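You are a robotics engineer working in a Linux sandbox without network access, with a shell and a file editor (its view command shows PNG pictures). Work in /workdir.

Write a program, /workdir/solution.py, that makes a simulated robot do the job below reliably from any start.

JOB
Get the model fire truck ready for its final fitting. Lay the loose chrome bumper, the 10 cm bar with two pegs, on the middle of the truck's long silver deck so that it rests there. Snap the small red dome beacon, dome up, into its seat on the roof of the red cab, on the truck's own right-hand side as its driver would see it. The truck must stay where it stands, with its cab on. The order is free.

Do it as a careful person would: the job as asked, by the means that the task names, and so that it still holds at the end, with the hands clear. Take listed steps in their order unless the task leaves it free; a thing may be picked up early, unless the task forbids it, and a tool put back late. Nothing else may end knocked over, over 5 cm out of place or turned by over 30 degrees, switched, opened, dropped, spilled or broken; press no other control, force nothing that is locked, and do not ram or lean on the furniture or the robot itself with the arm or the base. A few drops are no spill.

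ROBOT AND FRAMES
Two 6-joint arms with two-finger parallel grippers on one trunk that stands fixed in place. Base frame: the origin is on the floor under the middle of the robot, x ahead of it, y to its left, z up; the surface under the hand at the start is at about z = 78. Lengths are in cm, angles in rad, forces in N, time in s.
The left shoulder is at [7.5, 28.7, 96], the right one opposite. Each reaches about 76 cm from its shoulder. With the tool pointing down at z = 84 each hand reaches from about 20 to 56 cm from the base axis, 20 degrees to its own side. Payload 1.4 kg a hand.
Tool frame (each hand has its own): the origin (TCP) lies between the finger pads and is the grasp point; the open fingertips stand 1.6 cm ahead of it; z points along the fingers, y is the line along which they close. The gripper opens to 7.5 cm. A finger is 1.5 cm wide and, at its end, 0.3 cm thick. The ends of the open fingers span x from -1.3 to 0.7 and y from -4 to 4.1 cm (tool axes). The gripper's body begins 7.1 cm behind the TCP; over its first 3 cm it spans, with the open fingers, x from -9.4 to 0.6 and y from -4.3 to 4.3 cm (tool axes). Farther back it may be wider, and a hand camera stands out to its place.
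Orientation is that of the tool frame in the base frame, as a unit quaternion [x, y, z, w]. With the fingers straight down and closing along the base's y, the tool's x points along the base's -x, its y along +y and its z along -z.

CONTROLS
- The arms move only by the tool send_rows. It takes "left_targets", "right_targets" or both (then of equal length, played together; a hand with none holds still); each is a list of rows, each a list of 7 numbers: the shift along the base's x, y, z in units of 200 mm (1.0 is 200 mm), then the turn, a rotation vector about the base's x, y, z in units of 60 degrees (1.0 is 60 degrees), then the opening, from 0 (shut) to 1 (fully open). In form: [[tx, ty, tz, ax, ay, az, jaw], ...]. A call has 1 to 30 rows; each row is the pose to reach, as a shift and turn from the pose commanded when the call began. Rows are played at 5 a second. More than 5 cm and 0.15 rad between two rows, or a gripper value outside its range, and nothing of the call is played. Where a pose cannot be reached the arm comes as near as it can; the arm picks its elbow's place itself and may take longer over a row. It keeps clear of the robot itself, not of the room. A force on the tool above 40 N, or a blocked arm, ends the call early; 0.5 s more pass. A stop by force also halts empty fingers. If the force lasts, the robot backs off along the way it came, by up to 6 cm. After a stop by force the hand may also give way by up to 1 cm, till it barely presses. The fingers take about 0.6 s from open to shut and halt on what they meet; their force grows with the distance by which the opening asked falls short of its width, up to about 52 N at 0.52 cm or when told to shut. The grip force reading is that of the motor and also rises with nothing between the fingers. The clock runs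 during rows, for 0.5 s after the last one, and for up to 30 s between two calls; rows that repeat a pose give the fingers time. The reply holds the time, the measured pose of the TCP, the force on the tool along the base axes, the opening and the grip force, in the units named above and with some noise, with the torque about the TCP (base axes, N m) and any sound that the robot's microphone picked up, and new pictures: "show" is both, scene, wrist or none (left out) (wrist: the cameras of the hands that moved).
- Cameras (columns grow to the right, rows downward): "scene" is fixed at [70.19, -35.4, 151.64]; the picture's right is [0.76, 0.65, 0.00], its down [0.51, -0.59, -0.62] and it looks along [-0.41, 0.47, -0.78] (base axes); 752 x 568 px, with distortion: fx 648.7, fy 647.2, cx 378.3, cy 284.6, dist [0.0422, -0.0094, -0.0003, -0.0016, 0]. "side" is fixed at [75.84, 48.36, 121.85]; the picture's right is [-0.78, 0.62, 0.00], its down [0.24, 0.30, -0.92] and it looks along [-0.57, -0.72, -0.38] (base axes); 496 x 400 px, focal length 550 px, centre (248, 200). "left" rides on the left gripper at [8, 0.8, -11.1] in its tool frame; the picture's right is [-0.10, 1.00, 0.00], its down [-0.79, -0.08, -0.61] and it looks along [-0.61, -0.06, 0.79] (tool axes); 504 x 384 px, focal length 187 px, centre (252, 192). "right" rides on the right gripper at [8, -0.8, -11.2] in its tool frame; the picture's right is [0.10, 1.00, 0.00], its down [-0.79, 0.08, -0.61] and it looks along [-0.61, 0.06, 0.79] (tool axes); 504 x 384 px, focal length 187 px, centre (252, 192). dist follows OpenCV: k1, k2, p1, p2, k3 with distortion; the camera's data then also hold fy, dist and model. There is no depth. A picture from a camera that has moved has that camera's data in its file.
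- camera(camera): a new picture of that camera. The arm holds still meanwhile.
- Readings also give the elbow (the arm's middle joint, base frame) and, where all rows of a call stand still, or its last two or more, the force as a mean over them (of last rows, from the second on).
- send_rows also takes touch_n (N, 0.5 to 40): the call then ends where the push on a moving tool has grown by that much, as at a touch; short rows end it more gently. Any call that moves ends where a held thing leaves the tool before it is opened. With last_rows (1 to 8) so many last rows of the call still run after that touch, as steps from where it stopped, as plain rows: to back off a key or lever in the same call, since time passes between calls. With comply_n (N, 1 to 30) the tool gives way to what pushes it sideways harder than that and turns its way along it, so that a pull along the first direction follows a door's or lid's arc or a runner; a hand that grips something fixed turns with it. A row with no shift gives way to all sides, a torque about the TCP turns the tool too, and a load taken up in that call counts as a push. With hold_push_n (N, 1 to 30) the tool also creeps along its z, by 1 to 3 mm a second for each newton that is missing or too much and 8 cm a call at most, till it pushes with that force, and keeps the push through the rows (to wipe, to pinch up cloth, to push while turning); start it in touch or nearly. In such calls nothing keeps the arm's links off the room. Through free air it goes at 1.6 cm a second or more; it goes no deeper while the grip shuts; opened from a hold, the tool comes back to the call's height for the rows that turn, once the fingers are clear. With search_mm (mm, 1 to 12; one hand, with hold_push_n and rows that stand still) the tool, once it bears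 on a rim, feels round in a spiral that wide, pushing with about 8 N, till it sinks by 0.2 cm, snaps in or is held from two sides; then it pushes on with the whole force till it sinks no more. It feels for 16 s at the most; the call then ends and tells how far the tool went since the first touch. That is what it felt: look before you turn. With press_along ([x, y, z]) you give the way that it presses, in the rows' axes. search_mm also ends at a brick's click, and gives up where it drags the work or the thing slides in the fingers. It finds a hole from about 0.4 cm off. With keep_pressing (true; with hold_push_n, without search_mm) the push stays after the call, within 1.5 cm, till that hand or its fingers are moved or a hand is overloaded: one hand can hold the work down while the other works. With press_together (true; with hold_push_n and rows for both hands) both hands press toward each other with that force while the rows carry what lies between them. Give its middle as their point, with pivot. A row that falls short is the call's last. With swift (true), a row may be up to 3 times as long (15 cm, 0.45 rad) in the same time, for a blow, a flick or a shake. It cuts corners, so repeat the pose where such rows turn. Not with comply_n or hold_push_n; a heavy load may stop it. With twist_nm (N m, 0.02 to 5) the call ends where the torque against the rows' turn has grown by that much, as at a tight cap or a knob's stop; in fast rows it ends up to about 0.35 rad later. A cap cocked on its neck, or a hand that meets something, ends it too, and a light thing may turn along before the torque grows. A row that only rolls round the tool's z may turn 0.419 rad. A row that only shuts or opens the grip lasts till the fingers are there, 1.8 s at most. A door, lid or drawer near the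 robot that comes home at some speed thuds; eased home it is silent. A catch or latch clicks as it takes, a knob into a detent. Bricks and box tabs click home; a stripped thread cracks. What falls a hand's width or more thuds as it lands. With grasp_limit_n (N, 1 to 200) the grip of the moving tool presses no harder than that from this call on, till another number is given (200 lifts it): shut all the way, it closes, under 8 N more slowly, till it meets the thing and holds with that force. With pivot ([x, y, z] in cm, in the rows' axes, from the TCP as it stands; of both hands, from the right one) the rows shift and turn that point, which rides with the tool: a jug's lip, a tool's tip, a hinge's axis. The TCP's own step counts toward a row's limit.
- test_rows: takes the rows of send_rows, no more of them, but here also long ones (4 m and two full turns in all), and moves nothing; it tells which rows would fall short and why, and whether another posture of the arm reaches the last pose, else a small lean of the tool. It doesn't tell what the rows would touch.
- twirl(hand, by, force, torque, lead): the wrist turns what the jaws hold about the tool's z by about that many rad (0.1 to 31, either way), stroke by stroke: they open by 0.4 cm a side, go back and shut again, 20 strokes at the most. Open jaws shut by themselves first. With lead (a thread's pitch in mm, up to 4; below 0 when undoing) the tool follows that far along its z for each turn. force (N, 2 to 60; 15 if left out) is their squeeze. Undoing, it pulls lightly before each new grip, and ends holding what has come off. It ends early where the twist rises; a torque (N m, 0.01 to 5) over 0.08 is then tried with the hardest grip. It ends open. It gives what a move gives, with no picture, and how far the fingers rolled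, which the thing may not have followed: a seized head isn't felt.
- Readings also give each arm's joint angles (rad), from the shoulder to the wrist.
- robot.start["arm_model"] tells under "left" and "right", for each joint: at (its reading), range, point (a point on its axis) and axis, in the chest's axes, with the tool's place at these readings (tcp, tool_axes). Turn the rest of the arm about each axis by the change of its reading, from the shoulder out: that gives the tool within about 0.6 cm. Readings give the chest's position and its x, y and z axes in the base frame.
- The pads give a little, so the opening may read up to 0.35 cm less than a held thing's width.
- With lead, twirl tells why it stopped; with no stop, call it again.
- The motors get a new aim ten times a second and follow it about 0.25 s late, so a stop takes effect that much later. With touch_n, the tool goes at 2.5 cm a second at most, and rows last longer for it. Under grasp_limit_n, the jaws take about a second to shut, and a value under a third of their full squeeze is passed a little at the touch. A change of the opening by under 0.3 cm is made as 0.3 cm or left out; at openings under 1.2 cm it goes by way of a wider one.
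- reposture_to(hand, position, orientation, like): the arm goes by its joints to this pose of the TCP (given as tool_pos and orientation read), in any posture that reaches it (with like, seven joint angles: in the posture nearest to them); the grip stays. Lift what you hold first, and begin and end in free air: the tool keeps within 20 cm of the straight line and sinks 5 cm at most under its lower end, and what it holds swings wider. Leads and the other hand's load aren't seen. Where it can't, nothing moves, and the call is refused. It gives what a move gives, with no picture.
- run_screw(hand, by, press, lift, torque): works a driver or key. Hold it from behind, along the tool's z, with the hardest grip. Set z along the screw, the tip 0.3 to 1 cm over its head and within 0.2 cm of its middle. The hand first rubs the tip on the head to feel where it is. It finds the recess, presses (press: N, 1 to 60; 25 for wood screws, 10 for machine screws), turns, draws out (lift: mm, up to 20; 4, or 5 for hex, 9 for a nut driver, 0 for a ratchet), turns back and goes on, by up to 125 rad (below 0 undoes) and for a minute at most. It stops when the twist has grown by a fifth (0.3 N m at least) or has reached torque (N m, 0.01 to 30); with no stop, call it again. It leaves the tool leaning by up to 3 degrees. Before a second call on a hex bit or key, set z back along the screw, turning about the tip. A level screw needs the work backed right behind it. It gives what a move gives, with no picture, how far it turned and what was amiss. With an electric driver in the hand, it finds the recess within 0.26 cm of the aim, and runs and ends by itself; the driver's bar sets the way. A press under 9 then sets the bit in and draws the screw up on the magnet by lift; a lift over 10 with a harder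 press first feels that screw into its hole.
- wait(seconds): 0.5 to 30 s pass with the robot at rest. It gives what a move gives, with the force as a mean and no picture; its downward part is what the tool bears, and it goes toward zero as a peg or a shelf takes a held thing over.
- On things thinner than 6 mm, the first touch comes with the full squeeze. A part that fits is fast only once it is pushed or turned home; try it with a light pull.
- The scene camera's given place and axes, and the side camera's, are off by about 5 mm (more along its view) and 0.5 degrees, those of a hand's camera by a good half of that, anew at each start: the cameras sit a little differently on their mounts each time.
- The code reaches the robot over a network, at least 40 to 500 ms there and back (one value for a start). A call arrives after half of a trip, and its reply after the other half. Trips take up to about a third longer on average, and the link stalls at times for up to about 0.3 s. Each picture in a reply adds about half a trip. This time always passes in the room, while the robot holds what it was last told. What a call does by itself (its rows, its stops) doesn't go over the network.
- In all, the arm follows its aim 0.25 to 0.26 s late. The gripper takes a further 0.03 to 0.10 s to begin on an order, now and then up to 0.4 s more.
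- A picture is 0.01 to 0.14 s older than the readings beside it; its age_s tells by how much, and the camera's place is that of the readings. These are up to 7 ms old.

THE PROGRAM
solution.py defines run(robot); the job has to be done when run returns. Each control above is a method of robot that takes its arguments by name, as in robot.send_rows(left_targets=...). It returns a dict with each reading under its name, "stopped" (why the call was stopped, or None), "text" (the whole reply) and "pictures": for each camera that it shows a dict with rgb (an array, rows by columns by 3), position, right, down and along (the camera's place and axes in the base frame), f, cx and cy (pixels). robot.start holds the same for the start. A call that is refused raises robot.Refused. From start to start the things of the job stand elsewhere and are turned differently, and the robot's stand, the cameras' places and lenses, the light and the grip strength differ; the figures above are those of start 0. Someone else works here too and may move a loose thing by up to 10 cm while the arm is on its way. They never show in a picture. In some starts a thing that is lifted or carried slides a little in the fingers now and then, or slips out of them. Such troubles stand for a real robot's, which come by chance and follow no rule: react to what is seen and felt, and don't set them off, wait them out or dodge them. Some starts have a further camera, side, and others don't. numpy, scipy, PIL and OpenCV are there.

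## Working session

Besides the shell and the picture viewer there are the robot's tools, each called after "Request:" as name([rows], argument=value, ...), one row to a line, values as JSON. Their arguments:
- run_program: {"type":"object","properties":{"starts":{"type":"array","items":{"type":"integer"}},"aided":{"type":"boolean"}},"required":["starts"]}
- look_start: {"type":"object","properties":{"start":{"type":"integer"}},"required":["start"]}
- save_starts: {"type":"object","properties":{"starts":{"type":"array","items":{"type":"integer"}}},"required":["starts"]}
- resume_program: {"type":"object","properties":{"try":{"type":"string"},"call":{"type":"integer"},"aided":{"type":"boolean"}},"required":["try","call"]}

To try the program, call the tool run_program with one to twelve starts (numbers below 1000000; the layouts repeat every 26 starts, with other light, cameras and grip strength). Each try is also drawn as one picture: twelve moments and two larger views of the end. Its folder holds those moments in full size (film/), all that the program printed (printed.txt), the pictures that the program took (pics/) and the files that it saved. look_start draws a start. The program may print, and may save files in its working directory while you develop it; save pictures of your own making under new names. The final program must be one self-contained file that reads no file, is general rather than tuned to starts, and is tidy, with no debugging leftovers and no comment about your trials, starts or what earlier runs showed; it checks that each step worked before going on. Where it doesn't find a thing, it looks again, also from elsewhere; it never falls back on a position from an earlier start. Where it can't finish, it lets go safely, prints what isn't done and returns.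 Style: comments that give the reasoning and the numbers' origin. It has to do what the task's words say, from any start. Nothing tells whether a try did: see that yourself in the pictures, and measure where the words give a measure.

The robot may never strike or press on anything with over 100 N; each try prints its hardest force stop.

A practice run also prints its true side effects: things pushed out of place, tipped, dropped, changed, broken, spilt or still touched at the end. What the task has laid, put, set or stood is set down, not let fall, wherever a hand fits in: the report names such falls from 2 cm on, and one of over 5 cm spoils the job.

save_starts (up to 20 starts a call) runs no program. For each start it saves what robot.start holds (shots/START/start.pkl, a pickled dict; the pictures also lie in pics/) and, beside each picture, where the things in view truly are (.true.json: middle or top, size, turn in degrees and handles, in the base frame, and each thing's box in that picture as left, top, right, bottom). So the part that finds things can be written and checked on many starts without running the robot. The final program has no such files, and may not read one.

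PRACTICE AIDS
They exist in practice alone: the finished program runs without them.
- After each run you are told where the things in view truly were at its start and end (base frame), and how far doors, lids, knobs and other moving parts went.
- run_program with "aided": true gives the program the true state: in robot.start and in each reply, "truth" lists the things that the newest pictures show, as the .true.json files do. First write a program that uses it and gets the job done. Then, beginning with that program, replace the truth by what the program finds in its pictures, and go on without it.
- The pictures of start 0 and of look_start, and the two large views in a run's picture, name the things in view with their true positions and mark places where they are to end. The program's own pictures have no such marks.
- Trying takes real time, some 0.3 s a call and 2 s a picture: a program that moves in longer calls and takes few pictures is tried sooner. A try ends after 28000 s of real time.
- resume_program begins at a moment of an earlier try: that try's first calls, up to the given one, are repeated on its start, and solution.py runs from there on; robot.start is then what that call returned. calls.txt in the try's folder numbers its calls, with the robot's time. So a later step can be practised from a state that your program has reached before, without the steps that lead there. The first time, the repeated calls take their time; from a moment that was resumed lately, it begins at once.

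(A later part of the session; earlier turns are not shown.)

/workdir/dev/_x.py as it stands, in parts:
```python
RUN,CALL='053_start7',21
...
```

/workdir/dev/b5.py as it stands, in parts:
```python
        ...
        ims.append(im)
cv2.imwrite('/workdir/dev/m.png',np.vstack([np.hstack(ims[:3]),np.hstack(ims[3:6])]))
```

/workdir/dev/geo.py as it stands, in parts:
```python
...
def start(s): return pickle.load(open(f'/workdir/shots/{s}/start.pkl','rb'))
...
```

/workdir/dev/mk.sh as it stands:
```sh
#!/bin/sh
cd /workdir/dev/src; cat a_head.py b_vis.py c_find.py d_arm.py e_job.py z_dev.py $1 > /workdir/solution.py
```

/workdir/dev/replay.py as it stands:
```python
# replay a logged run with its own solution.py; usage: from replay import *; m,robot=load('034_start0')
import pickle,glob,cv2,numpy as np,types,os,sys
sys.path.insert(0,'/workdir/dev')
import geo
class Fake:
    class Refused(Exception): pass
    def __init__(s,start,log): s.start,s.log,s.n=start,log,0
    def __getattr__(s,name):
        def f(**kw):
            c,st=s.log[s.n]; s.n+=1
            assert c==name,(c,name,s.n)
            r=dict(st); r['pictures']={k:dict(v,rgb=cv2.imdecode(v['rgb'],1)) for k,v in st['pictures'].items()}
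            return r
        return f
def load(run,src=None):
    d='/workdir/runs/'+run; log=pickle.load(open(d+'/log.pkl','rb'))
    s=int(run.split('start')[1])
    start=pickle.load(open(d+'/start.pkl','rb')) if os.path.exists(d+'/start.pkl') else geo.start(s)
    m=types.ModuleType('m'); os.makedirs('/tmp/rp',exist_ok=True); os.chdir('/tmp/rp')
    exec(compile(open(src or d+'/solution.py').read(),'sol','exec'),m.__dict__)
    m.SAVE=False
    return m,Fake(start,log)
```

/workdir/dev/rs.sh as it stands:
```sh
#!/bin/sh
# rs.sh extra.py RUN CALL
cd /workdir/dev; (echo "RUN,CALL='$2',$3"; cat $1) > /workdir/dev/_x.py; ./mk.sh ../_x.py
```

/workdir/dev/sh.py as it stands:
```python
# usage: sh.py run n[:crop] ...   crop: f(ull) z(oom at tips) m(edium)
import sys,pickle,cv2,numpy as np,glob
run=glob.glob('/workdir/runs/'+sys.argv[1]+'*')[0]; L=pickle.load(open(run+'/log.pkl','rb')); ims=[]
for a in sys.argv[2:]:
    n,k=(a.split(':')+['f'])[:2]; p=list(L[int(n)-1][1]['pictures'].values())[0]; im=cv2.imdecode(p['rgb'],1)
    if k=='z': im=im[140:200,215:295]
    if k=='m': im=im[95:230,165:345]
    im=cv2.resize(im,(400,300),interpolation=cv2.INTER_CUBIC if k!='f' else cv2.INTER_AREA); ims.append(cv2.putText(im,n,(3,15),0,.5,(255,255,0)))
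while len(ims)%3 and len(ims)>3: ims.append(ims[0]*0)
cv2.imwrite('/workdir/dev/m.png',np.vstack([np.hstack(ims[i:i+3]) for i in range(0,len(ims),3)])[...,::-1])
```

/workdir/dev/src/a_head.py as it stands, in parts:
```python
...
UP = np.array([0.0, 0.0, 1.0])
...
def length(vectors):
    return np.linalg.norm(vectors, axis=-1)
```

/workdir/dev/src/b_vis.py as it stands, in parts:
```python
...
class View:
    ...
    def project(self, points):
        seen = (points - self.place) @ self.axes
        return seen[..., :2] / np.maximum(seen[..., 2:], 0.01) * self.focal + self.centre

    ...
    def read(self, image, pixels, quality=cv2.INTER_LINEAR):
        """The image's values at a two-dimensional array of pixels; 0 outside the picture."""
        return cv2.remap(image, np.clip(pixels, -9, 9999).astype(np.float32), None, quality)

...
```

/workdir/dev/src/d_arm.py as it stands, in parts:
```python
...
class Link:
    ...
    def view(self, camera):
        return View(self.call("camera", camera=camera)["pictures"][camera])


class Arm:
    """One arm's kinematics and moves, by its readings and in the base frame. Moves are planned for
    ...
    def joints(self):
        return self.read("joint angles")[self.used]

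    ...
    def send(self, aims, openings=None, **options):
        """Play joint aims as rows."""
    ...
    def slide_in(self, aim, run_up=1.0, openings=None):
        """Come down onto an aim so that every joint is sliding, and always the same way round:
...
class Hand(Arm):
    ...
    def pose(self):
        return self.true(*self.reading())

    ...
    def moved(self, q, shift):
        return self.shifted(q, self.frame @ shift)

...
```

```bash
cd /workdir/runs; for d in 04[2-9]_* 05[0-5]_* 06*_*; do f=$d/notes.txt; [ -f $f ] || continue; grep -q "before close" $f || continue; echo "$d $(grep 'plan left' $f | head -1 | sed 's/.*left (//; s/) \[.*//' | cut -d' ' -f2-) | $(grep -B1 'before close' $f | head -1 | sed 's/.*home_in//') | $(grep 'before close' $f | head -1| sed 's/.*be\[/[/') | $(grep 'closed <' $f | head -1 | sed 's/.*be\[/[/') | $(grep 'lifted <' $f | head -1| sed 's/.*> //') taps $(grep -c ' tap ' $f)" | sed 's/  */ /g; s/\[ /[/g; s/ \]/]/g; s/_start/_/'; done
```

```text
042_0 -50 24 | [-0.01 0.01 -0.] | [12. -2.7 78.6] t0 y-90> [0.35 -0. 1.33] | [12. -2.7 78.6] t2 y-89> 0.7 [0.01 -0.01 0.01] | 0.7 taps 0
042_1 -50 24 | [-0.08 0.06 0.05] | [12. -2.7 78.6] t0 y-90> [0.4 -0. 1.25] | [12. -2.7 78.6] t4 y-90> 0.75 [0.05 -0. 0.05] | 0.75 taps 0
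042_17 -50 33 | [-0.03 0.05 -0.01] | [12. -3. 78.6] t0 y-90> [0.35 0. 1.35] | [12. -3. 78.6] t0 y-89> 0.72 [0.03 0.01 0.01] | 0.72 taps 0
042_7 -50 24 | [-0.01 0.01 0.06] | [12. -2.9 78.6] t0 y-90> [0.32 -0. 1.27] | [12. -2.9 78.6] t3 y-90> 0.74 [-0.01 -0.02 0.] | 0.74 taps 0
045_0 -50 24 | [-0.01 0.01 -0.] | [12. -2.7 78.6] t0 y-90> [0.35 -0. 1.33] | [12. -2.7 78.6] t2 y-89> 0.7 [0.01 -0.01 0.01] | 0.7 taps 0
046_0 -50 24 | [-0.01 0.01 -0.] | [12. -2.7 78.6] t0 y-90> [0.35 -0. 1.33] | [12. -2.7 78.6] t2 y-89> 0.7 [0.01 -0.01 0.01] | 0.7 taps 0
047_0 -50 24 | [-0.01 0.01 -0.] | [12. -2.7 78.6] t0 y-90> [0.35 -0. 1.33] | [12. -2.7 78.6] t2 y-89> 0.7 [0.01 -0.01 0.01] | 0.7 taps 0
048_0 -50 24 | [-0.01 0.01 -0.] | [12. -2.7 78.6] t0 y-90> [0.35 -0. 1.33] | [12. -2.7 78.6] t2 y-89> 0.7 [0.01 -0.01 0.01] | 0.7 taps 0
049_0 -50 24 | [-0.01 0.01 -0.] | [12. -2.7 78.6] t0 y-90> [0.35 -0. 1.33] | [12. -2.7 78.6] t2 y-89> 0.7 [0.01 -0.01 0.01] | 0.7 taps 0
050_0 -50 24 | [-0.01 0.01 -0.] | [12. -2.7 78.6] t0 y-90> [0.35 -0. 1.33] | [12. -2.7 78.6] t2 y-89> 0.7 [0.01 -0.01 0.01] | 0.7 taps 0
051_0 -50 24 | [-0.01 0.01 -0.] | [12. -2.7 78.6] t0 y-90> [0.35 -0. 1.33] | [12. -2.7 78.6] t2 y-89> 0.7 [0.01 -0.01 0.01] | 0.7 taps 0
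052_0 -50 21 | [0.03 -0.05 0.02] | [12. -2.6 78.6] t0 y-90> [0.28 -0. 1.32] | [12. -2.6 78.7] t3 y-90> 0.74 [0.04 0.01 0.04] | 0.74 taps 2
052_1 -55 27 | [0.02 -0.04 -0.05] | [12. -2.6 78.6] t0 y-90> [0.3 -0. 1.41] | [12.1 -2.7 78.8] t11 y-85> 0.75 [0.1 0.03 -0.01] | 0.75 taps 80
052_17 -55 33 | [0.03 -0.02 -0.04] | [12. -3. 78.6] t0 y-90> [0.3 0. 1.42] | [12. -3. 78.6] t0 y-90> 0.58 [0.01 0.04 0.] | 0.58 taps 3
052_7 -50 24 | [-0.04 0.09 0.02] | [12. -3. 78.6] t0 y-90> [0.4 0. 1.28] | [12. -3. 78.6] t0 y-90> 0.74 [-0. 0.03 -0.01] | 0.74 taps 1
053_1 -50 27 | [-0.03 0. 0.06] | [12. -2.7 78.6] t0 y-90> [0.32 -0. 1.29] | [12. -2.7 78.6] t2 y-90> 0.75 [-0.01 0.02 -0.01] | 0.75 [0.37 -0.04 1.26] taps 2
053_17 -55 33 | [-0.06 0.03 0.07] | [12. -3. 78.6] t0 y-90> [0.31 -0. 1.28] | [12. -3. 78.6] t3 y-90> 0.72 [0. 0.01 0.] | 0.72 [0.3 0.04 1.29] taps 13
053_3 -55 18 | [-0.03 0.02 0.06] | [12. -2.6 78.6] t0 y-90> [0.33 -0. 1.26] | [12. -2.6 78.6] t0 y-90> 0.73 [-0.05 0.01 -0.01] | 0.73 [0.32 -0.04 1.26] taps 1
053_7 -55 27 | [-0.04 -0. 0.03] | [12. -3. 78.6] t0 y-90> [0.33 -0. 1.32] | [12.1 -3. 78.6] t4 y-93> 0.6 [0.05 0.01 0.07] | 0.6 [0.44 0.01 1.26] taps 11
054_17 -55 33 | [-0.06 0.03 0.07] | [12. -3. 78.6] t0 y-90> [0.31 -0. 1.28] | [12. -3. 78.6] t3 y-90> 0.72 [0. 0.01 0.] | 0.72 [0.3 0.04 1.29] taps 13
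055_17 -55 33 | [-0.06 0.03 0.07] | [12. -3. 78.6] t0 y-90> [0.31 -0. 1.28] | [12. -3. 78.6] t3 y-90> 0.72 [0. 0.01 0.] | 0.72 [0.3 0.04 1.29] taps 13
060_12 -50 27 | [0.06 -0.06 -0.01] | [12. -2.6 78.6] t0 y-90> [0.32 0. 1.53] | [12. -2.6 78.6] t0 y-90> 0.6 [-0.02 -0.01 0.03] | 0.6 [0.38 -0.04 1.5] taps 1
060_17 -55 33 | [-0.02 -0.02 -0.06] | [12. -3. 78.6] t0 y-90> [0.41 -0. 1.55] | [12. -3. 78.6] t1 y-90> 0.58 [0.01 0.03 0.] | 0.58 [0.38 0.01 1.57] taps 2
060_3 -55 18 | [0.02 0.02 -0.05] | [12. -2.7 78.6] t0 y-90> [0.39 0. 1.51] | [12. -2.7 78.6] t2 y-90> 0.59 [0. 0. -0.01] | 0.59 [0.42 0.02 1.5] taps 4
060_7 -50 24 | [-0.03 0.08 -0.06] | [12. -3. 78.6] t0 y-90> [0.49 0. 1.49] | [12. -3. 78.6] t1 y-90> 0.6 [0.03 -0.04 0.04] | 0.6 [0.51 -0.01 1.49] taps 2
061_104 -50 21 | [-0.06 0.04 -0.06] | [12. -2.6 78.6] t0 y-90> [0.49 -0. 1.49] | [12. -2.6 78.6] t3 y-90> 0.59 [0.01 0.02 0.] | 0.59 [0.45 0.02 1.51] taps 3
061_105 -55 27 | [-0.01 -0.03 -0.03] | [12. -2.8 78.6] t0 y-90> [0.38 -0. 1.52] | [12.2 -2.9 78.8] t10 y-95> 0.59 [0.19 -0.13 0.34] | 0.59 [0.49 0.01 1.46] taps 4
061_106 -55 15 | [0. 0. -0.06] | [12. -2.6 78.6] t0 y-90> [0.35 0. 1.52] | [12. -2.5 78.7] t13 y-95> 0.76 [0.09 -0.02 -0.24] | 0.76 [0.14 -0.03 1.58] taps 213
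061_108 -55 27 | [0.08 -0.1 0.01] | [12. -2.8 78.6] t0 y-90> [0.27 0. 1.53] | [12.2 -2.9 78.8] t2 y-90> 0.6 [0.25 0.01 0.3] | 0.6 [0.56 0.09 1.38] taps 25
061_109 -55 12 | [0.02 -0.01 0.05] | [12. -2.6 78.6] t0 y-90> [0.26 0. 1.42] | [12. -2.6 78.6] t3 y-90> 0.61 [0. -0.02 0.02] | 0.61 [0.3 -0.01 1.41] taps 4
061_110 -55 27 | [0.03 0.03 0.] | [12. -2.7 78.6] t0 y-90> [0.39 0. 1.47] | [12.1 -2.9 78.7] t11 y-73> 0.63 [0.04 0.01 0.04] | 0.63 [0.17 0.02 1.59] taps 161
061_112 -50 24 | [-0.02 0.07 0.07] | [12. -2.7 78.6] t0 y-90> [0.42 0. 1.38] | [12. -2.7 78.6] t7 y-91> 0.65 [0. -0.03 0.01] | 0.65 [0.45 0.02 1.37] taps 6
061_113 -50 9 | [-0.02 0.06 -0.04] | [12. -2.7 78.6] t0 y-90> [0.32 0. 1.49] | [12.1 -2.7 78.6] t2 y-90> 0.62 [0.1 0.01 0.05] | 0.62 [0.28 0. 1.49] taps 2
061_114 -55 30 | [0.02 -0.01 0.07] | [12. -2.7 78.6] t0 y-90> [0.33 0. 1.44] | [12.1 -2.8 78.7] t3 y-91> 0.59 [0.13 0.01 0.17] | 0.59 [0.51 -0.03 1.34] taps 19
061_115 -50 9 | [-0.11 0.07 -0.06] | [12. -2.6 78.6] t0 y-90> [0.39 -0. 1.49] | [12. -2.6 78.7] t0 y-90> 0.6 [-0.12 0.03 0.07] | 0.6 [0.47 -0.04 1.48] taps 3
```

```bash
cd /workdir/dev; cat > j1.py <<'E'
import pickle,glob,re,numpy as np
np.set_printoptions(precision=1,suppress=True,linewidth=200)
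for d in sorted(glob.glob('/workdir/runs/06[01]_*')):
    t=open(d+'/notes.txt').read(); n=int(re.search(r'#(\d+) before close',t).group(1))
    L=pickle.load(open(d+'/log.pkl','rb'))
    q=lambda i:np.array(L[i-1][1]['left_joint angles'])
    s=lambda i:L[i-1][1]
    print(d[-12:],np.round(q(n),2).tolist(),'d',(q(n)-q(n-1))*1e3,(q(n+1)-q(n))*1e3,(q(n+2)-q(n+1))*1e3,'dt %.1f'%(s(n+1)['time_s']-s(n)['time_s']),s(n)['left_wrist_force'],s(n+1)['left_wrist_force'],s(n)['left_gripper_width'])
E
python3 j1.py
```

```text
/060_start12 [0.4, 1.05, 0.0, 0.98, 0.7, 1.41, -0.38] d [0. 0. 0. 0. 0. 0. 0.] [ 0.  0.  0. -2.  2.  0.  0.] [0. 0. 0. 0. 0. 0. 0.] dt 1.9 [-4.5, 2.4, -0.6] [-5.6, 2.6, 0.5] 1.59
/060_start17 [0.26, 1.09, 0.0, 0.92, 0.63, 1.24, -0.58] d [0. 0. 0. 0. 0. 0. 0.] [0. 0. 0. 0. 0. 0. 0.] [0. 0. 0. 0. 0. 0. 0.] dt 1.5 [-1.9, 0.5, 0.5] [-0.3, 0.1, 0.5] 1.62
s/060_start3 [0.44, 1.03, 0.0, 0.98, 0.89, 1.4, -0.51] d [0. 0. 0. 0. 0. 0. 0.] [0. 0. 0. 0. 0. 0. 0.] [0. 0. 0. 0. 0. 0. 0.] dt 1.3 [0.2, -0.4, -0.4] [-0.5, -0.1, 0.4] 1.65
s/060_start7 [0.31, 1.06, 0.0, 0.93, 0.82, 1.35, -0.58] d [0. 0. 0. 0. 0. 0. 0.] [ 1.  0.  0. -2.  0.  0.  2.] [0. 0. 0. 0. 0. 0. 0.] dt 1.0 [-4.7, 1.8, -1.1] [-5.8, 1.4, -0.7] 1.63
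061_start104 [0.53, 1.06, 0.0, 0.93, 0.82, 1.42, -0.33] d [0. 0. 0. 0. 0. 0. 0.] [-2.  0.  0.  0.  0.  0.  0.] [0. 0. 0. 0. 0. 0. 0.] dt 1.2 [-5.2, 2.8, 0.1] [-4.7, 3.2, 0.2] 1.55
061_start105 [0.39, 1.04, 0.0, 0.97, 0.7, 1.31, -0.52] d [0. 0. 0. 0. 0. 0. 0.] [ 0. -5.  0. -1. -7.  0.  0.] [0. 0. 0. 0. 0. 0. 0.] dt 2.0 [0.3, 0.4, -0.8] [2.9, -2.0, 0.1] 1.63
061_start106 [0.47, 1.05, 0.0, 0.92, 0.93, 1.44, -0.51] d [0. 0. 0. 0. 0. 0. 0.] [  0.   0.   0.  11. -15.   0.   0.] [0. 0. 0. 0. 0. 0. 0.] dt 1.8 [-5.7, 2.3, -0.5] [3.5, -2.1, -0.1] 1.62
061_start108 [0.37, 1.03, 0.0, 1.0, 0.68, 1.27, -0.5] d [0. 0. 0. 0. 0. 0. 0.] [  0.   0.   0. -11.   2.  -2.   0.] [0. 0. 0. 0. 0. 0. 0.] dt 1.3 [-5.3, 0.4, -0.4] [1.4, -1.5, 0.3] 1.55
061_start109 [0.38, 1.03, 0.0, 0.98, 0.98, 1.46, -0.58] d [0. 0. 0. 0. 0. 0. 0.] [ 0. -2.  0.  2.  0.  0. -3.] [0. 0. 0. 0. 0. 0. 0.] dt 1.1 [-4.1, 1.4, 0.1] [0.7, -0.5, 0.0] 1.62
061_start110 [0.39, 1.02, 0.0, 1.01, 0.66, 1.28, -0.55] d [0. 0. 0. 0. 0. 0. 0.] [ 0.  0.  0. -2.  0.  0.  0.] [0. 0. 0. 0. 0. 0. 0.] dt 1.6 [1.7, 0.1, 0.7] [0.7, -0.1, -0.8] 1.6
061_start112 [0.4, 1.05, 0.0, 0.96, 0.71, 1.37, -0.4] d [0. 0. 0. 0. 0. 0. 0.] [0. 0. 0. 0. 0. 0. 0.] [0. 0. 0. 0. 0. 0. 0.] dt 1.1 [-5.1, 1.7, -0.5] [-5.1, 2.0, 0.0] 1.6
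061_start113 [0.39, 1.03, 0.0, 0.97, 0.97, 1.48, -0.51] d [0. 0. 0. 0. 0. 0. 0.] [ 1.  0.  0. -2. -2.  5.  0.] [0. 0. 0. 0. 0. 0. 0.] dt 1.3 [-7.6, 2.4, -0.3] [6.4, -2.3, 0.7] 1.6
061_start114 [0.36, 1.08, 0.0, 0.92, 0.74, 1.26, -0.57] d [0. 0. 0. 0. 0. 0. 0.] [-2.  0.  0. -9.  7.  0.  0.] [0. 0. 0. 0. 0. 0. 0.] dt 1.3 [-4.4, 2.4, -0.5] [-5.2, 1.5, 0.2] 1.62
061_start115 [0.4, 1.04, 0.0, 0.95, 0.99, 1.51, -0.41] d [0. 0. 0. 0. 0. 0. 0.] [ 2.  0.  0. -2.  9.  0.  0.] [0. 0. 0. 0. 0. 0. 0.] dt 1.3 [0.6, -1.0, 0.1] [-5.3, 2.2, -0.5] 1.62
```

```bash
cd /workdir/dev; cat y1.py | head -30; cat > y4.py <<'E'
RESUME=('061_start110',41) if 0 else None
import replay
def run(robot):
    st=pickle.load(open('/workdir/runs/061_start110/start.pkl','rb'))
    def row(j,n=1,dz=0,**k):
        t=S['time_s']; p=np.array(S['left_tool_pos'])
        r=robot.send_rows(left_targets=[[0,0,dz*(i+1)/n/20,0,0,0,j/7.5] for i in range(n)],**k); S.update(r)
        return '%.1fs w%.2f d%s'%(r['time_s']-t,r['left_gripper_width'],np.array(r['left_tool_pos'])-p)
    def wait():
        p=np.array(S['left_tool_pos']); r=robot.wait(seconds=0.5); S.update(r); return '%.1f:w%.2f d%.2f'%(r['time_s'],r['left_gripper_width'],length(np.array(r['left_tool_pos'])-p))
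    S=dict(robot.start)
    row(1.6,4,3)
    for lim in (1,2,4):
        for w in (7.5,3.0):
            row(w,grasp_limit_n=200)
            print(lim,w,row(0,grasp_limit_n=lim),S['time_s'],[wait() for _ in range(3)], row(0,grasp_limit_n=200))
    for k in range(4):
        print([row(1.6),row(1.6),row(0),row(0)])
E
./mk.sh ../y4.py
```

```text
RESUME=(RUN,CALL)
class Done(Exception): pass
_send=Arm.send
def send(self,aims,openings=None,**k):
    if len(_LOG)!=CALL: return _send(self,aims,openings,**k)
    for a in aims:
        try: _send(self,[a])
        except Trouble as t: print(t); raise Done
        p,R=self.true(*self.forward(a)); p2,R2=self.pose()
        print((p+R@self.load.middle).round(2),(p2+R2@self.load.middle).round(2),self.read('wrist_force'),self.read('gripper_width'),_truth('roof beacon'))
    raise Done
Arm.send=send
_run3=run
def run(robot):
    try: _run3(robot)
    except Done: pass
```

Request:
resume_program(try="061_start110", call=41, aided=true)

```text
start 110: the program ran to its end; ended at 159 s after 53 calls; force stops 0; side effects: truck is still touched; picture: runs/062_start110/film.png
truly, at the start (base frame, cm): chrome bumper middle [58.6, -26.6, 79.3], turned -3.0 degrees; truck deck top [45.2, -8.8, 83.8], turned -90.0 degrees; truck cab middle [45.0, 9.8, 83.8], turned -90.0 degrees; front left wheel middle [40.8, 7.5, 80.1], turned to -0.0 degrees (shut 0.0, open 360.0); boom rest middle [45.0, 2.3, 85.1], turned -90.0 degrees; model fire truck middle [44.9, -7.9, 82.1], turned -90.0 degrees; front right wheel middle [49.2, 7.5, 80.1], turned to -0.0 degrees (shut 0.0, open 360.0); rear left wheel middle [41.5, -20.4, 80.1], turned to -0.0 degrees (shut 0.0, open 360.0); roof beacon middle [57.0, 7.0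, 78.6], turned -90.0 degrees; rear right wheel middle [48.4, -20.4, 80.1], turned to -0.0 degrees (shut 0.0, open 360.0)
truly, at the end (base frame, cm): chrome bumper middle [58.6, -26.6, 79.3], turned -3.0 degrees; truck deck top [45.2, -9.0, 83.8], turned -90.0 degrees; truck cab middle [45.0, 9.6, 83.8], turned -90.0 degrees; roof beacon middle [57.0, 7.0, 78.6], turned -90.0 degrees; rear right wheel middle [48.5, -20.6, 80.1], turned to 5.6 degrees (shut 0.0, open 360.0); rear left wheel middle [41.6, -20.6, 80.1], turned to 5.5 degrees (shut 0.0, open 360.0); front right wheel middle [49.2, 7.3, 80.1], turned to 5.4 degrees (shut 0.0, open 360.0); boom rest middle [45.0, 2.2, 85.1], turned -90.0 degrees; model fire truck middle [44.9, -8.1, 82.1], turned -90.0 degrees; mirror head middle [85.2, 13.0, 78.5], turned -90.0 degrees; ladder bracket middle [86.0, 2.6, 78.5], turned 129.0 degrees; mirror stay middle [86.7, 11.6, 78.5], turned -90.0 degrees; ladder bracket middle [86.3, -1.1, 78.5], turned -98.0 degrees; mirror stay middle [87.0, 14.6, 78.5], turned -90.0 degrees; ladder bracket middle [86.4, -3.4, 78.5], turned 63.0 degrees; mirror stay middle [88.9, 10.9, 78.5], turned -90.0 degrees
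truly, parts that move: front left wheel turns from 0 (shut) to 360 (open) degrees: -0 at the start, -0 to 5.4 on the way, 5.4 at the end; front right wheel turns from 0 (shut) to 360 (open) degrees: -0 at the start, -0 to 5.4 on the way, 5.4 at the end; rear left wheel turns from 0 (shut) to 360 (open) degrees: -0 at the start, -0 to 5.5 on the way, 5.5 at the end; rear right wheel turns from 0 (shut) to 360 (open) degrees: -0 at the start, -0 to 5.6 on the way, 5.6 at the end
1 7.5 5.6s w0.00 d[0.19 0.04 0.55] 86.8 ['88.0:w0.00 d0.01', '89.3:w0.00 d0.01', '90.6:w0.00 d0.01'] 0.9s w0.00 d[0. 0. 0.]
1 3.0 2.5s w0.00 d[-0.05  0.01 -0.06] 95.4 ['96.7:w0.00 d0.01', '98.0:w0.00 d0.00', '99.2:w0.00 d0.00'] 1.0s w0.00 d[0. 0. 0.]
2 7.5 5.6s w0.00 d[0.03 0.04 0.03] 107.5 ['108.8:w0.00 d0.00', '110.1:w0.00 d0.01', '111.5:w0.00 d0.01'] 0.9s w0.00 d[0. 0. 0.]
2 3.0 2.6s w0.00 d[-0.01  0.   -0.01] 116.1 ['117.3:w0.00 d0.01', '118.6:w0.00 d0.00', '119.9:w0.00 d0.01'] 0.9s w0.00 d[0. 0. 0.]
4 7.5 5.5s w0.00 d[ 0.05  0.01 -0.01] 128.1 ['129.4:w0.00 d0.01', '130.7:w0.00 d0.00', '131.9:w0.00 d0.00'] 1.0s w0.00 d[0. 0. 0.]
4 3.0 2.6s w0.00 d[-0.02 -0.02  0.  ] 136.6 ['137.8:w0.00 d0.00', '139.1:w0.00 d0.00', '140.4:w0.00 d0.01'] 0.9s w0.00 d[0. 0. 0.]
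['1.2s w1.60 d[0.01 0.01 0.01]', '0.9s w1.60 d[0. 0. 0.]', '1.2s w0.00 d[0.   0.01 0.  ]', '1.0s w0.00 d[0. 0. 0.]']
['1.1s w1.60 d[0. 0. 0.]', '1.0s w1.60 d[0. 0. 0.]', '1.4s w0.00 d[-0.01  0.    0.  ]', '1.0s w0.00 d[0.   0.   0.01]']
['1.1s w1.60 d[0. 0. 0.]', '1.1s w1.60 d[0.   0.01 0.  ]', '1.1s w0.00 d[0. 0. 0.]', '0.9s w0.00 d[0. 0. 0.]']
['1.2s w1.60 d[0. 0. 0.]', '1.0s w1.60 d[0. 0. 0.]', '1.2s w0.00 d[0.   0.   0.01]', '1.0s w0.00 d[0. 0. 0.]']
```

```bash
cd /workdir/dev; cat > y5.py <<'E'
RESUME=(RUN,CALL)
class Done(Exception): pass
_so=Arm.set_opening
def so(self,*a,**k):
    aim=self.moved(self.aim,1.2*UP)
    for rep in range(8):
        self.slide_in(self.moved(aim,np.random.default_rng(rep).normal(size=3)*0.05),openings=(2.6,2.6))
        out=[]
        for i in range(10):
            q=self.joints(); p=self.pose()[0]
            if rep%2 and i<3: self.send([self.aim]*5)
            else: _so(self,(1.6,2.0)[i%2],1)
            out.append('%.2f'%length(self.pose()[0]-p))
        print(rep,*out,self.joints()[2])
    raise Done
Arm.set_opening=so
_run3=run
def run(robot):
    try: _run3(robot)
    except Done: pass
E
./rs.sh y5.py 061_start110 41
```

```text
(no output)
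```

Request:
resume_program(try="061_start110", call=41, aided=true)

```text
start 110: the program ran to its end; ended at 201 s after 88 calls; force stops 0; side effects: truck is still touched; picture: runs/063_start110/film.png
truly, at the start (base frame, cm): chrome bumper middle [58.6, -26.6, 79.3], turned -3.0 degrees; truck deck top [45.2, -8.8, 83.8], turned -90.0 degrees; truck cab middle [45.0, 9.8, 83.8], turned -90.0 degrees; front left wheel middle [40.8, 7.5, 80.1], turned to -0.0 degrees (shut 0.0, open 360.0); boom rest middle [45.0, 2.3, 85.1], turned -90.0 degrees; model fire truck middle [44.9, -7.9, 82.1], turned -90.0 degrees; front right wheel middle [49.2, 7.5, 80.1], turned to -0.0 degrees (shut 0.0, open 360.0); rear left wheel middle [41.5, -20.4, 80.1], turned to -0.0 degrees (shut 0.0, open 360.0); roof beacon middle [57.0, 7.0, 78.6], turned -90.0 degrees; rear right wheel middle [48.4, -20.4, 80.1], turned to -0.0 degrees (shut 0.0, open 360.0)
truly, at the end (base frame, cm): chrome bumper middle [58.6, -26.6, 79.3], turned -3.0 degrees; truck deck top [45.2, -9.0, 83.8], turned -90.0 degrees; truck cab middle [45.0, 9.6, 83.8], turned -90.0 degrees; roof beacon middle [57.0, 7.0, 78.6], turned -90.0 degrees; rear left wheel middle [41.6, -20.6, 80.1], turned to 5.5 degrees (shut 0.0, open 360.0); front right wheel middle [49.2, 7.3, 80.1], turned to 5.5 degrees (shut 0.0, open 360.0); boom rest middle [45.0, 2.2, 85.1], turned -90.0 degrees; model fire truck middle [44.9, -8.1, 82.1], turned -90.0 degrees; mirror head middle [85.2, 13.0, 78.5], turned -90.0 degrees; ladder bracket middle [86.0, 2.6, 78.5], turned 129.0 degrees; mirror stay middle [86.7, 11.6, 78.5], turned -90.0 degrees; ladder bracket middle [86.3, -1.1, 78.5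], turned -98.0 degrees; mirror stay middle [87.0, 14.6, 78.5], turned -90.0 degrees; ladder bracket middle [86.4, -3.4, 78.5], turned 63.0 degrees; mirror stay middle [88.9, 10.9, 78.5], turned -90.0 degrees; paper towel middle [93.3, 4.6, 78.3], its own corners [[82.6, 17.6, 78.3], [83.6, -9.1, 78.7], [104.0, -9.0, 78.3], [103.1, 18.5, 78.3]], 100% lying open
truly, parts that move: front left wheel turns from 0 (shut) to 360 (open) degrees: -0 at the start, -0 to -0 on the way, -0 at the end; front right wheel turns from 0 (shut) to 360 (open) degrees: -0 at the start, -0 to 5.5 on the way, 5.5 at the end; rear left wheel turns from 0 (shut) to 360 (open) degrees: -0 at the start, -0 to 5.5 on the way, 5.5 at the end; rear right wheel turns from 0 (shut) to 360 (open) degrees: -0 at the start, -0 to -0 on the way, -0 at the end
0 0.03 0.02 0.02 0.02 0.02 0.02 0.02 0.02 0.02 0.01 0.997
1 0.03 0.01 0.01 0.10 0.18 0.11 0.12 0.02 0.23 0.10 0.997
2 0.05 0.02 0.03 0.02 0.06 0.05 0.03 0.02 0.02 0.02 0.991
3 0.05 0.01 0.00 0.01 0.00 0.00 0.01 0.00 0.00 0.00 0.99
4 0.01 0.01 0.01 0.00 0.00 0.05 0.03 0.02 0.03 0.03 1.007
5 0.03 0.01 0.00 0.01 0.04 0.02 0.01 0.01 0.01 0.00 0.988
6 0.06 0.02 0.01 0.02 0.23 0.04 0.10 0.01 0.01 0.00 1.002
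7 0.01 0.00 0.00 0.01 0.01 0.00 0.01 0.02 0.02 0.02 1.0
```

```bash
cd /workdir/dev; cat > j2.py <<'E'
import glob,re,sys,numpy as np
np.set_printoptions(precision=2,suppress=True,linewidth=200)
def arr(s): return np.array([float(x) for x in s.split()])
for run in sys.argv[1:]:
  for d in sorted(glob.glob('/workdir/runs/%s_*'%run)):
    T=open(d+'/notes.txt').read()
    taps=re.findall(r'tap (\d+) \[([^]]*)\] (\S+) \[([^]]*)\].*be\[([^]]*)\] t(\d+)',T)
    if not taps: continue
    at=np.array([arr(t[1]) for t in taps]); lev=np.array([float(t[2]) for t in taps]); be=np.array([arr(t[4]) for t in taps])
    pitch=float(re.search(r'plan left \(\S+ \S+ (\S+)\)',T).group(1))
    home=re.findall(r'released.*be\[([^]]*)\]',T)
    al=np.array([np.cos(np.radians(-29)),np.sin(np.radians(-29))]); ac=np.array([-al[1],al[0]])
    e=(at[:,:2]-(be[:,:2]-[2.57,0.43])).mean(0)
    on=be[:,2]>87.85
    ml=np.median(lev[on]) if on.any() else np.nan
    v=np.radians(pitch+31); k=np.sin(v)/(-np.cos(v)+0.24*al[0]*np.sin(v))
    print(d[-12:],'n',len(taps),'pitch',pitch,'lev %.2f pred %.2f'%(ml,ml*k),'bias along %.2f across %.2f'%(e@al,e@ac),'last along %.2f across %.2f'%(at[-1,:2]@al,at[-1,:2]@ac),'t',taps[-1][5],home)
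E
python3 j2.py 052 053 060 061
```

```text
s/053_start1 n 2 pitch 27.0 lev 0.10 pred -0.24 bias along -0.05 across -0.03 last along -0.07 across -0.00 t 3 [' 2.6  0.5 87.7']
/053_start17 n 13 pitch 33.0 lev 0.04 pred -0.14 bias along -0.13 across 0.09 last along -0.10 across 0.06 t 4 []
s/053_start3 n 1 pitch 18.0 lev nan pred nan bias along -0.11 across 0.07 last along -0.07 across 0.06 t 1 [' 2.6  0.4 87.7']
s/053_start7 n 11 pitch 27.0 lev 0.10 pred -0.24 bias along -0.24 across 0.14 last along -0.12 across 0.06 t 2 [' 2.7  0.4 87.7']
/060_start12 n 1 pitch 27.0 lev nan pred nan bias along -0.17 across 0.02 last along -0.13 across 0.01 t 1 [' 2.6  0.4 87.7']
/060_start17 n 2 pitch 33.0 lev 0.08 pred -0.29 bias along -0.07 across 0.01 last along -0.07 across 0.02 t 2 [' 2.5  0.5 87.7']
s/060_start3 n 4 pitch 18.0 lev 0.12 pred -0.18 bias along -0.08 across 0.11 last along -0.09 across 0.11 t 2 [' 2.6  0.4 87.7']
s/060_start7 n 2 pitch 24.0 lev 0.07 pred -0.14 bias along -0.01 across 0.11 last along -0.04 across 0.13 t 1 [' 2.6  0.4 87.7']
061_start104 n 3 pitch 21.0 lev 0.00 pred -0.00 bias along -0.02 across 0.06 last along -0.02 across 0.08 t 2 [' 2.6  0.5 87.7']
061_start105 n 4 pitch 27.0 lev 0.10 pred -0.24 bias along -0.09 across 0.06 last along -0.10 across 0.03 t 2 [' 2.6  0.5 87.7']
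061_start106 n 213 pitch 15.0 lev -0.29 pred 0.38 bias along 0.49 across 0.03 last along 0.24 across -0.14 t 5 []
061_start108 n 25 pitch 27.0 lev 0.08 pred -0.18 bias along -0.14 across 0.15 last along -0.16 across 0.12 t 4 [' 2.6  0.5 87.7']
061_start109 n 4 pitch 12.0 lev 0.09 pred -0.10 bias along -0.11 across 0.05 last along -0.13 across 0.02 t 4 [' 2.6  0.4 87.7']
061_start110 n 161 pitch 27.0 lev -0.05 pred 0.12 bias along 0.15 across 0.10 last along 0.13 across 0.08 t 7 [' 2.6  0.4 87.7']
061_start112 n 6 pitch 24.0 lev 0.10 pred -0.19 bias along -0.06 across 0.07 last along -0.10 across 0.10 t 5 [' 2.6  0.5 87.7']
061_start113 n 2 pitch 9.0 lev 0.03 pred -0.03 bias along 0.14 across 0.04 last along 0.13 across -0.02 t 1 [' 2.6  0.4 87.7']
061_start114 n 19 pitch 30.0 lev 0.06 pred -0.17 bias along -0.19 across 0.02 last along -0.03 across -0.03 t 4 [' 2.6  0.4 87.7']
061_start115 n 3 pitch 9.0 lev 0.09 pred -0.09 bias along -0.07 across 0.07 last along 0.00 across -0.01 t 0 [' 2.6  0.3 87.7']
```

```bash
cd /workdir/dev; for s in 105 114; do sed 's/<[lr] dp[^R]*dR\[[^]]*\]//; s/  */ /g; s/\[ /[/g; s/ \]/]/g' ../runs/061_start$s/notes.txt | cut -c1-170 | sed -n '/released/,$p' | head -32; done; python3 sh.py 061_start114 135 137 142 144; cp m.png m1.png
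```

```text
#67 released be[2.6 0.5 87.7] t0 y-71> True 
#72 sight bumper 0.78 [10.73 -19.43 78.] ([10.67 -19.49 78.] 0.16) bu[11.4 -19.2 79.2] t0 y9
#74 lookout be[2.6 0.5 87.7] t0 y-71> True 
#74 sight bumper 0.22 [10.85 -21.33 78.] None bu[11.4 -19.2 79.2] t0 y9
#74 plan right (38.00 (90 (-0.15 0 0) 2.80 0) 0 28 -4) 
#76 sight bumper 0.66 [9.84 -20.64 78.8] ([9.71 -19.67 77.81] 0.16) bu[11.4 -19.2 79.2] t0 y9
#78 track bumper None bu[8.2 -10.1 79.2] t0 y9
#78 home_in [0.13 -0.04 -0.1] 
#79 touch be[2.6 0.5 87.7] t0 y-71> 0.90 0.13 
#81 track bumper None bu[8.2 -10.1 79.2] t0 y9
#81 home_in [0.01 -0.04 -0.] 
#82 closed bumper 0.0 [0.29 -0. 1.93] bu[8.2 -10.1 79.2] t0 y9
#82 TROUBLE lay_bumper the bumper is not in the fingers be[2.6 0.5 87.7] t0 y-71> bu[8.2 -10.1 79.2] t0 y9 
#88 sight bumper 0.82 [7.45 -10.23 78.] ([7.42 -10.38 78.] 0.16) bu[8.2 -10.1 79.2] t0 y9
#90 lookout be[2.6 0.5 87.7] t0 y-71> True 
#90 sight bumper 0.08 [10.02 0.42 78.] None bu[8.2 -10.1 79.2] t0 y9
#90 plan right (78.89 (0 (2.00 0 0) 3.90 8) 0 24 0) 
#92 sight bumper 0.22 [2.67 -2.25 79.6] None bu[8.2 -10.1 79.2] t0 y9
#92 TROUBLE lay_bumper the bumper is not where it was be[2.6 0.5 87.7] t0 y-71> bu[8.2 -10.1 79.2] t0 y9 
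#95 sight bumper 0.82 [7.45 -10.23 78.] ([7.42 -10.38 78.] 0.16) bu[8.2 -10.1 79.2] t0 y9
#97 lookout be[2.6 0.5 87.7] t0 y-71> True 
#97 sight bumper 0.08 [10.22 0.42 78.] None bu[8.2 -10.1 79.2] t0 y9
#97 plan right (80.09 (0 (2.00 0 0) 3.90 8) 0 24 0) 
#99 sight bumper 0.20 [2.72 -2.42 79.6] None bu[8.2 -10.1 79.2] t0 y9
#99 TROUBLE lay_bumper the bumper is not where it was be[2.6 0.5 87.7] t0 y-71> bu[8.2 -10.1 79.2] t0 y9 
#102 cpu 22.94 
#128 released be[2.6 0.4 87.7] t0 y-71> True 
#133 sight bumper 0.77 [13.24 -20.04 78.] ([13.28 -19.99 78.] 2.56) bu[12.2 -19.5 79.3] t5 y146
#135 lookout be[2.6 0.4 87.7] t0 y-71> True 
#135 sight bumper 0.54 [13.28 -19.99 78.] ([13.13 -19.97 78.] 2.53) bu[12.2 -19.5 79.3] t5 y146
#135 plan right (24.00 (-90 (-0.15 0 0) 2.80 0) 0 24 0) 
#137 sight bumper 0.65 [13.45 -20.2 78.8] None bu[12.2 -19.5 79.3] t5 y146
#137 TROUBLE lay_bumper the bumper is not where it was be[2.6 0.4 87.7] t0 y-71> bu[12.2 -19.5 79.3] t5 y146 
#140 sight bumper 0.77 [13.24 -20.04 78.] ([13.28 -19.99 78.] 2.56) bu[12.2 -19.5 79.3] t5 y146
#142 lookout be[2.6 0.4 87.7] t0 y-71> True 
#142 sight bumper 0.54 [13.28 -19.99 78.] ([13.13 -19.95 78.01] 2.53) bu[12.2 -19.5 79.3] t5 y146
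#142 plan right (24.00 (-90 (-0.15 0 0) 2.80 0) 0 24 0) 
#144 sight bumper 0.61 [13.45 -20.19 78.8] None bu[12.2 -19.5 79.3] t5 y146
#144 TROUBLE lay_bumper the bumper is not where it was be[2.6 0.4 87.7] t0 y-71> bu[12.2 -19.5 79.3] t5 y146 
#147 sight bumper 0.77 [13.24 -20.04 78.] ([13.28 -19.99 78.] 2.56) bu[12.2 -19.5 79.3] t5 y146
#149 lookout be[2.6 0.4 87.7] t0 y-71> True 
#149 sight bumper 0.55 [13.28 -19.99 78.] ([13.14 -19.97 78.01] 2.53) bu[12.2 -19.5 79.3] t5 y146
#149 plan right (24.00 (-90 (-0.15 0 0) 2.80 0) 0 24 0) 
#151 sight bumper 0.62 [13. -20.85 79.6] None bu[12.2 -19.5 79.3] t5 y146
#151 TROUBLE lay_bumper the bumper is not where it was be[2.6 0.4 87.7] t0 y-71> bu[12.2 -19.5 79.3] t5 y146 
#153 cpu 23.78 
```

View /workdir/dev/m1.png

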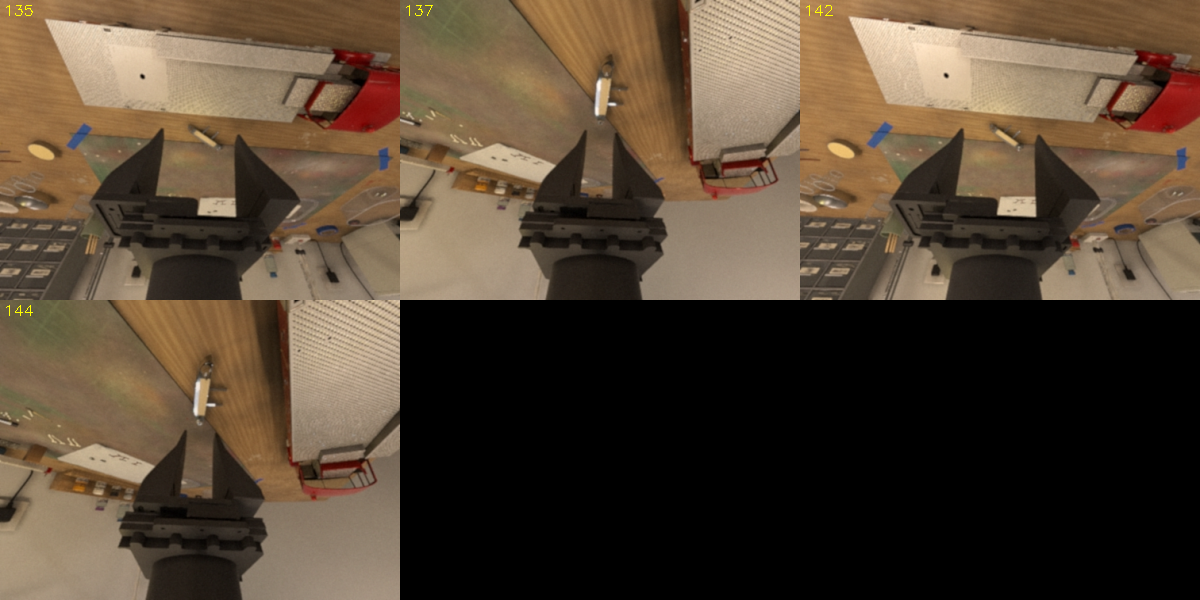

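```bash
cd /workdir/dev; python3 sh.py 061_start105 74 76 78 88 90 92; cp m.png m1.png; cat b3.py b4.py; cat b8.py
```

```text
# collect all hand pictures near the bumper from logged runs -> bviews.pkl  (view, expected place, yaw, kind)
from replay import *
import sys,io,contextlib
out=[]
for run in sys.argv[1:]:
    m,robot=load(run)
    _f=m.find_bumper
    def f(view,centre,half,level,_f=_f):
        r=_f(view,centre,half,level)
        b=[t for t in robot.log[robot.n-1][1].get('truth',[]) if 'bumper' in t['name']]
        if half<30: out.append((run,robot.n,dict(view.__dict__),centre.copy(),half,level,r))
        return r
    m.find_bumper=f
    with contextlib.redirect_stdout(io.StringIO()):
        try: m.run(robot)
        except Exception as e: pass
for o in out:
    for k in ('red','green','blue','redness','clear'): o[2][k]=o[2][k].astype(np.float16)
pickle.dump(out,open('/workdir/dev/bviews.pkl','wb'))
from replay import *
m,_=load('034_start0','/workdir/solution.py')
def views():
    for run,n,d,centre,half,level,r in pickle.load(open('/workdir/dev/bviews.pkl','rb')):
        v=m.View.__new__(m.View); v.__dict__={k:(x.astype(np.float32) if x.dtype==np.float16 else x) for k,x in d.items()}
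        yield run,n,v,centre,half,level,r
if __name__=='__main__':
  for run,n,v,centre,half,level,(sc,pl,yaw) in views():
    g=np.array([[[0,y,m.BAR_HEIGHT] for y in np.linspace(-2,2,9)]])@m.turn(m.UP*yaw).T+pl
    c=[np.median(v.read(i,v.project(g))) for i in (v.red,v.green,v.blue)]
    print(run,n,'%.2f'%sc,pl.round(1),np.round(c),'%.2f'%(c[2]/c[0]),'camz %.0f'%v.place[2])
from b4 import *
for run,n,v,centre,half,level,(sc,pl,yaw) in views():
    r=m.find_bumper(v,centre,half,level)
    if abs(r[0]-sc)>.04: print(run,n,'%.2f -> %.2f'%(sc,r[0]),r[1].round(1))
res=[]
for s in range(40):
    st=geo.start(s); o=geo.origin(s); b=geo.truth(s%26)['chrome bumper']
    for name in ('scene','side'):
        if name not in st['pictures']: continue
        v=m.View(st['pictures'][name]).inside(np.eye(3),o); v=m.Job.align_fixed(v) or v
        sc,pl,yaw=m.find_bumper(v,np.array([10.,-18]),34,78.); f=m.measure_bumper(v,pl,yaw,[.4,.4,.05])
        ok=np.linalg.norm(pl[:2]-(np.array(b['centre'])-o)[:2])<2.5
        res.append('%d%s %.2f%s %s'%(s,name[1],sc,'' if ok else '!', '-' if f is None else '%d'%((np.degrees(f[1])-b['yaw']+180)%360-180)))
print(' | '.join(res))
```

View /workdir/dev/m1.png

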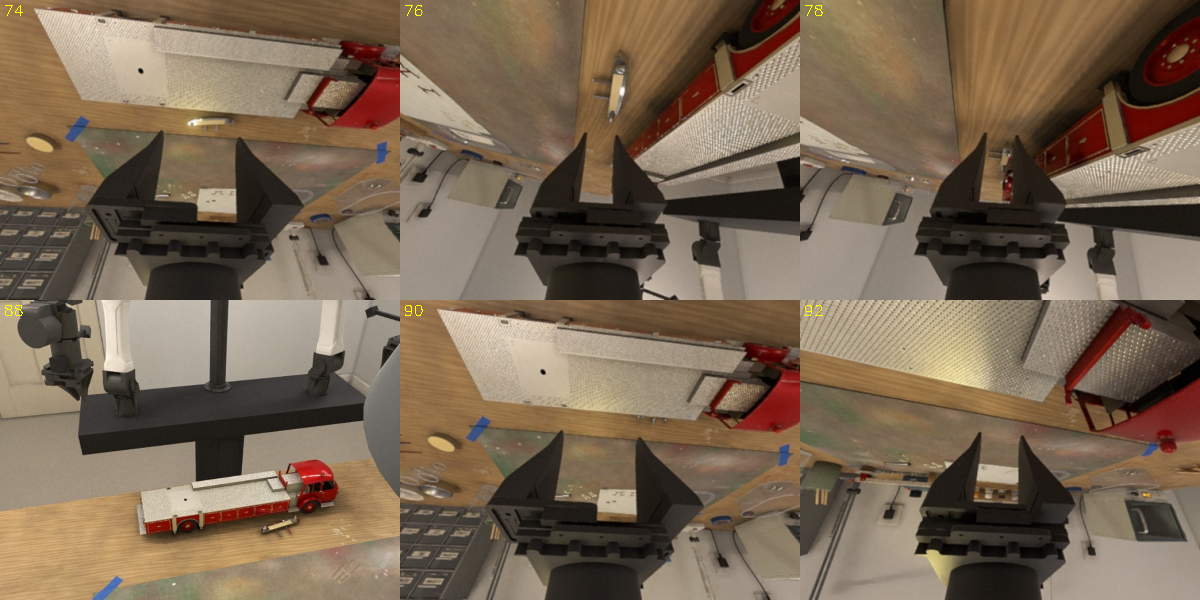

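```bash
cd /workdir/dev; cat > b9.py <<'E'
# usage: b9.py run call : show the strip fits at that call
from replay import *
import io,contextlib
m,robot=load(sys.argv[1],sys.argv[3] if len(sys.argv)>3 else None); N=int(sys.argv[2])
_fe=m.fit_edges; tiles=[]
def fe(view,outlines,pivot,slack,reaches,*a):
    r=_fe(view,outlines,pivot,slack,reaches,*a)
    if robot.n==N and reaches[0]==5:
        (img,pts,nrm),=outlines(r[0]); c=r[0].project(np.array([0,0,.95])); Z=6; H=48
        px=c+np.moveaxis(np.mgrid[-H*Z:H*Z,-H*Z//2:H*Z//2][::-1],0,-1)/Z
        rgb=np.dstack([view.read(i,px,cv2.INTER_CUBIC) for i in (view.blue,view.green,view.red)]).clip(0,255).astype(np.uint8)
        cr=np.dstack([(view.read(img,px,cv2.INTER_CUBIC)).clip(0,255)]*3).astype(np.uint8)
        o=cr.copy()
        for v,col in ((view,(255,0,0)),(r[0],(0,0,255))):
            for p in (v.project(pts)-px[0,0])*Z: cv2.circle(o,tuple(int(x) for x in p),1,col,-1)
        tiles.append(np.hstack([rgb,cr,o])); print(r[1])
    return r
m.fit_edges=fe
try:
    with contextlib.redirect_stderr(io.StringIO()): m.run(robot)
except Exception as e: print(repr(e))
cv2.imwrite('/workdir/dev/m.png',np.vstack(tiles))
E
python3 b9.py 061_start114 137 | tail -8 | cut -c1-100
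```

```text
   #121 heard: snap
[(136, 65)]
lay_bumper: the bumper is not where it was
lay_bumper: the bumper is not where it was
lay_bumper: the bumper is not where it was
Not done: the bumper is not on the deck
```

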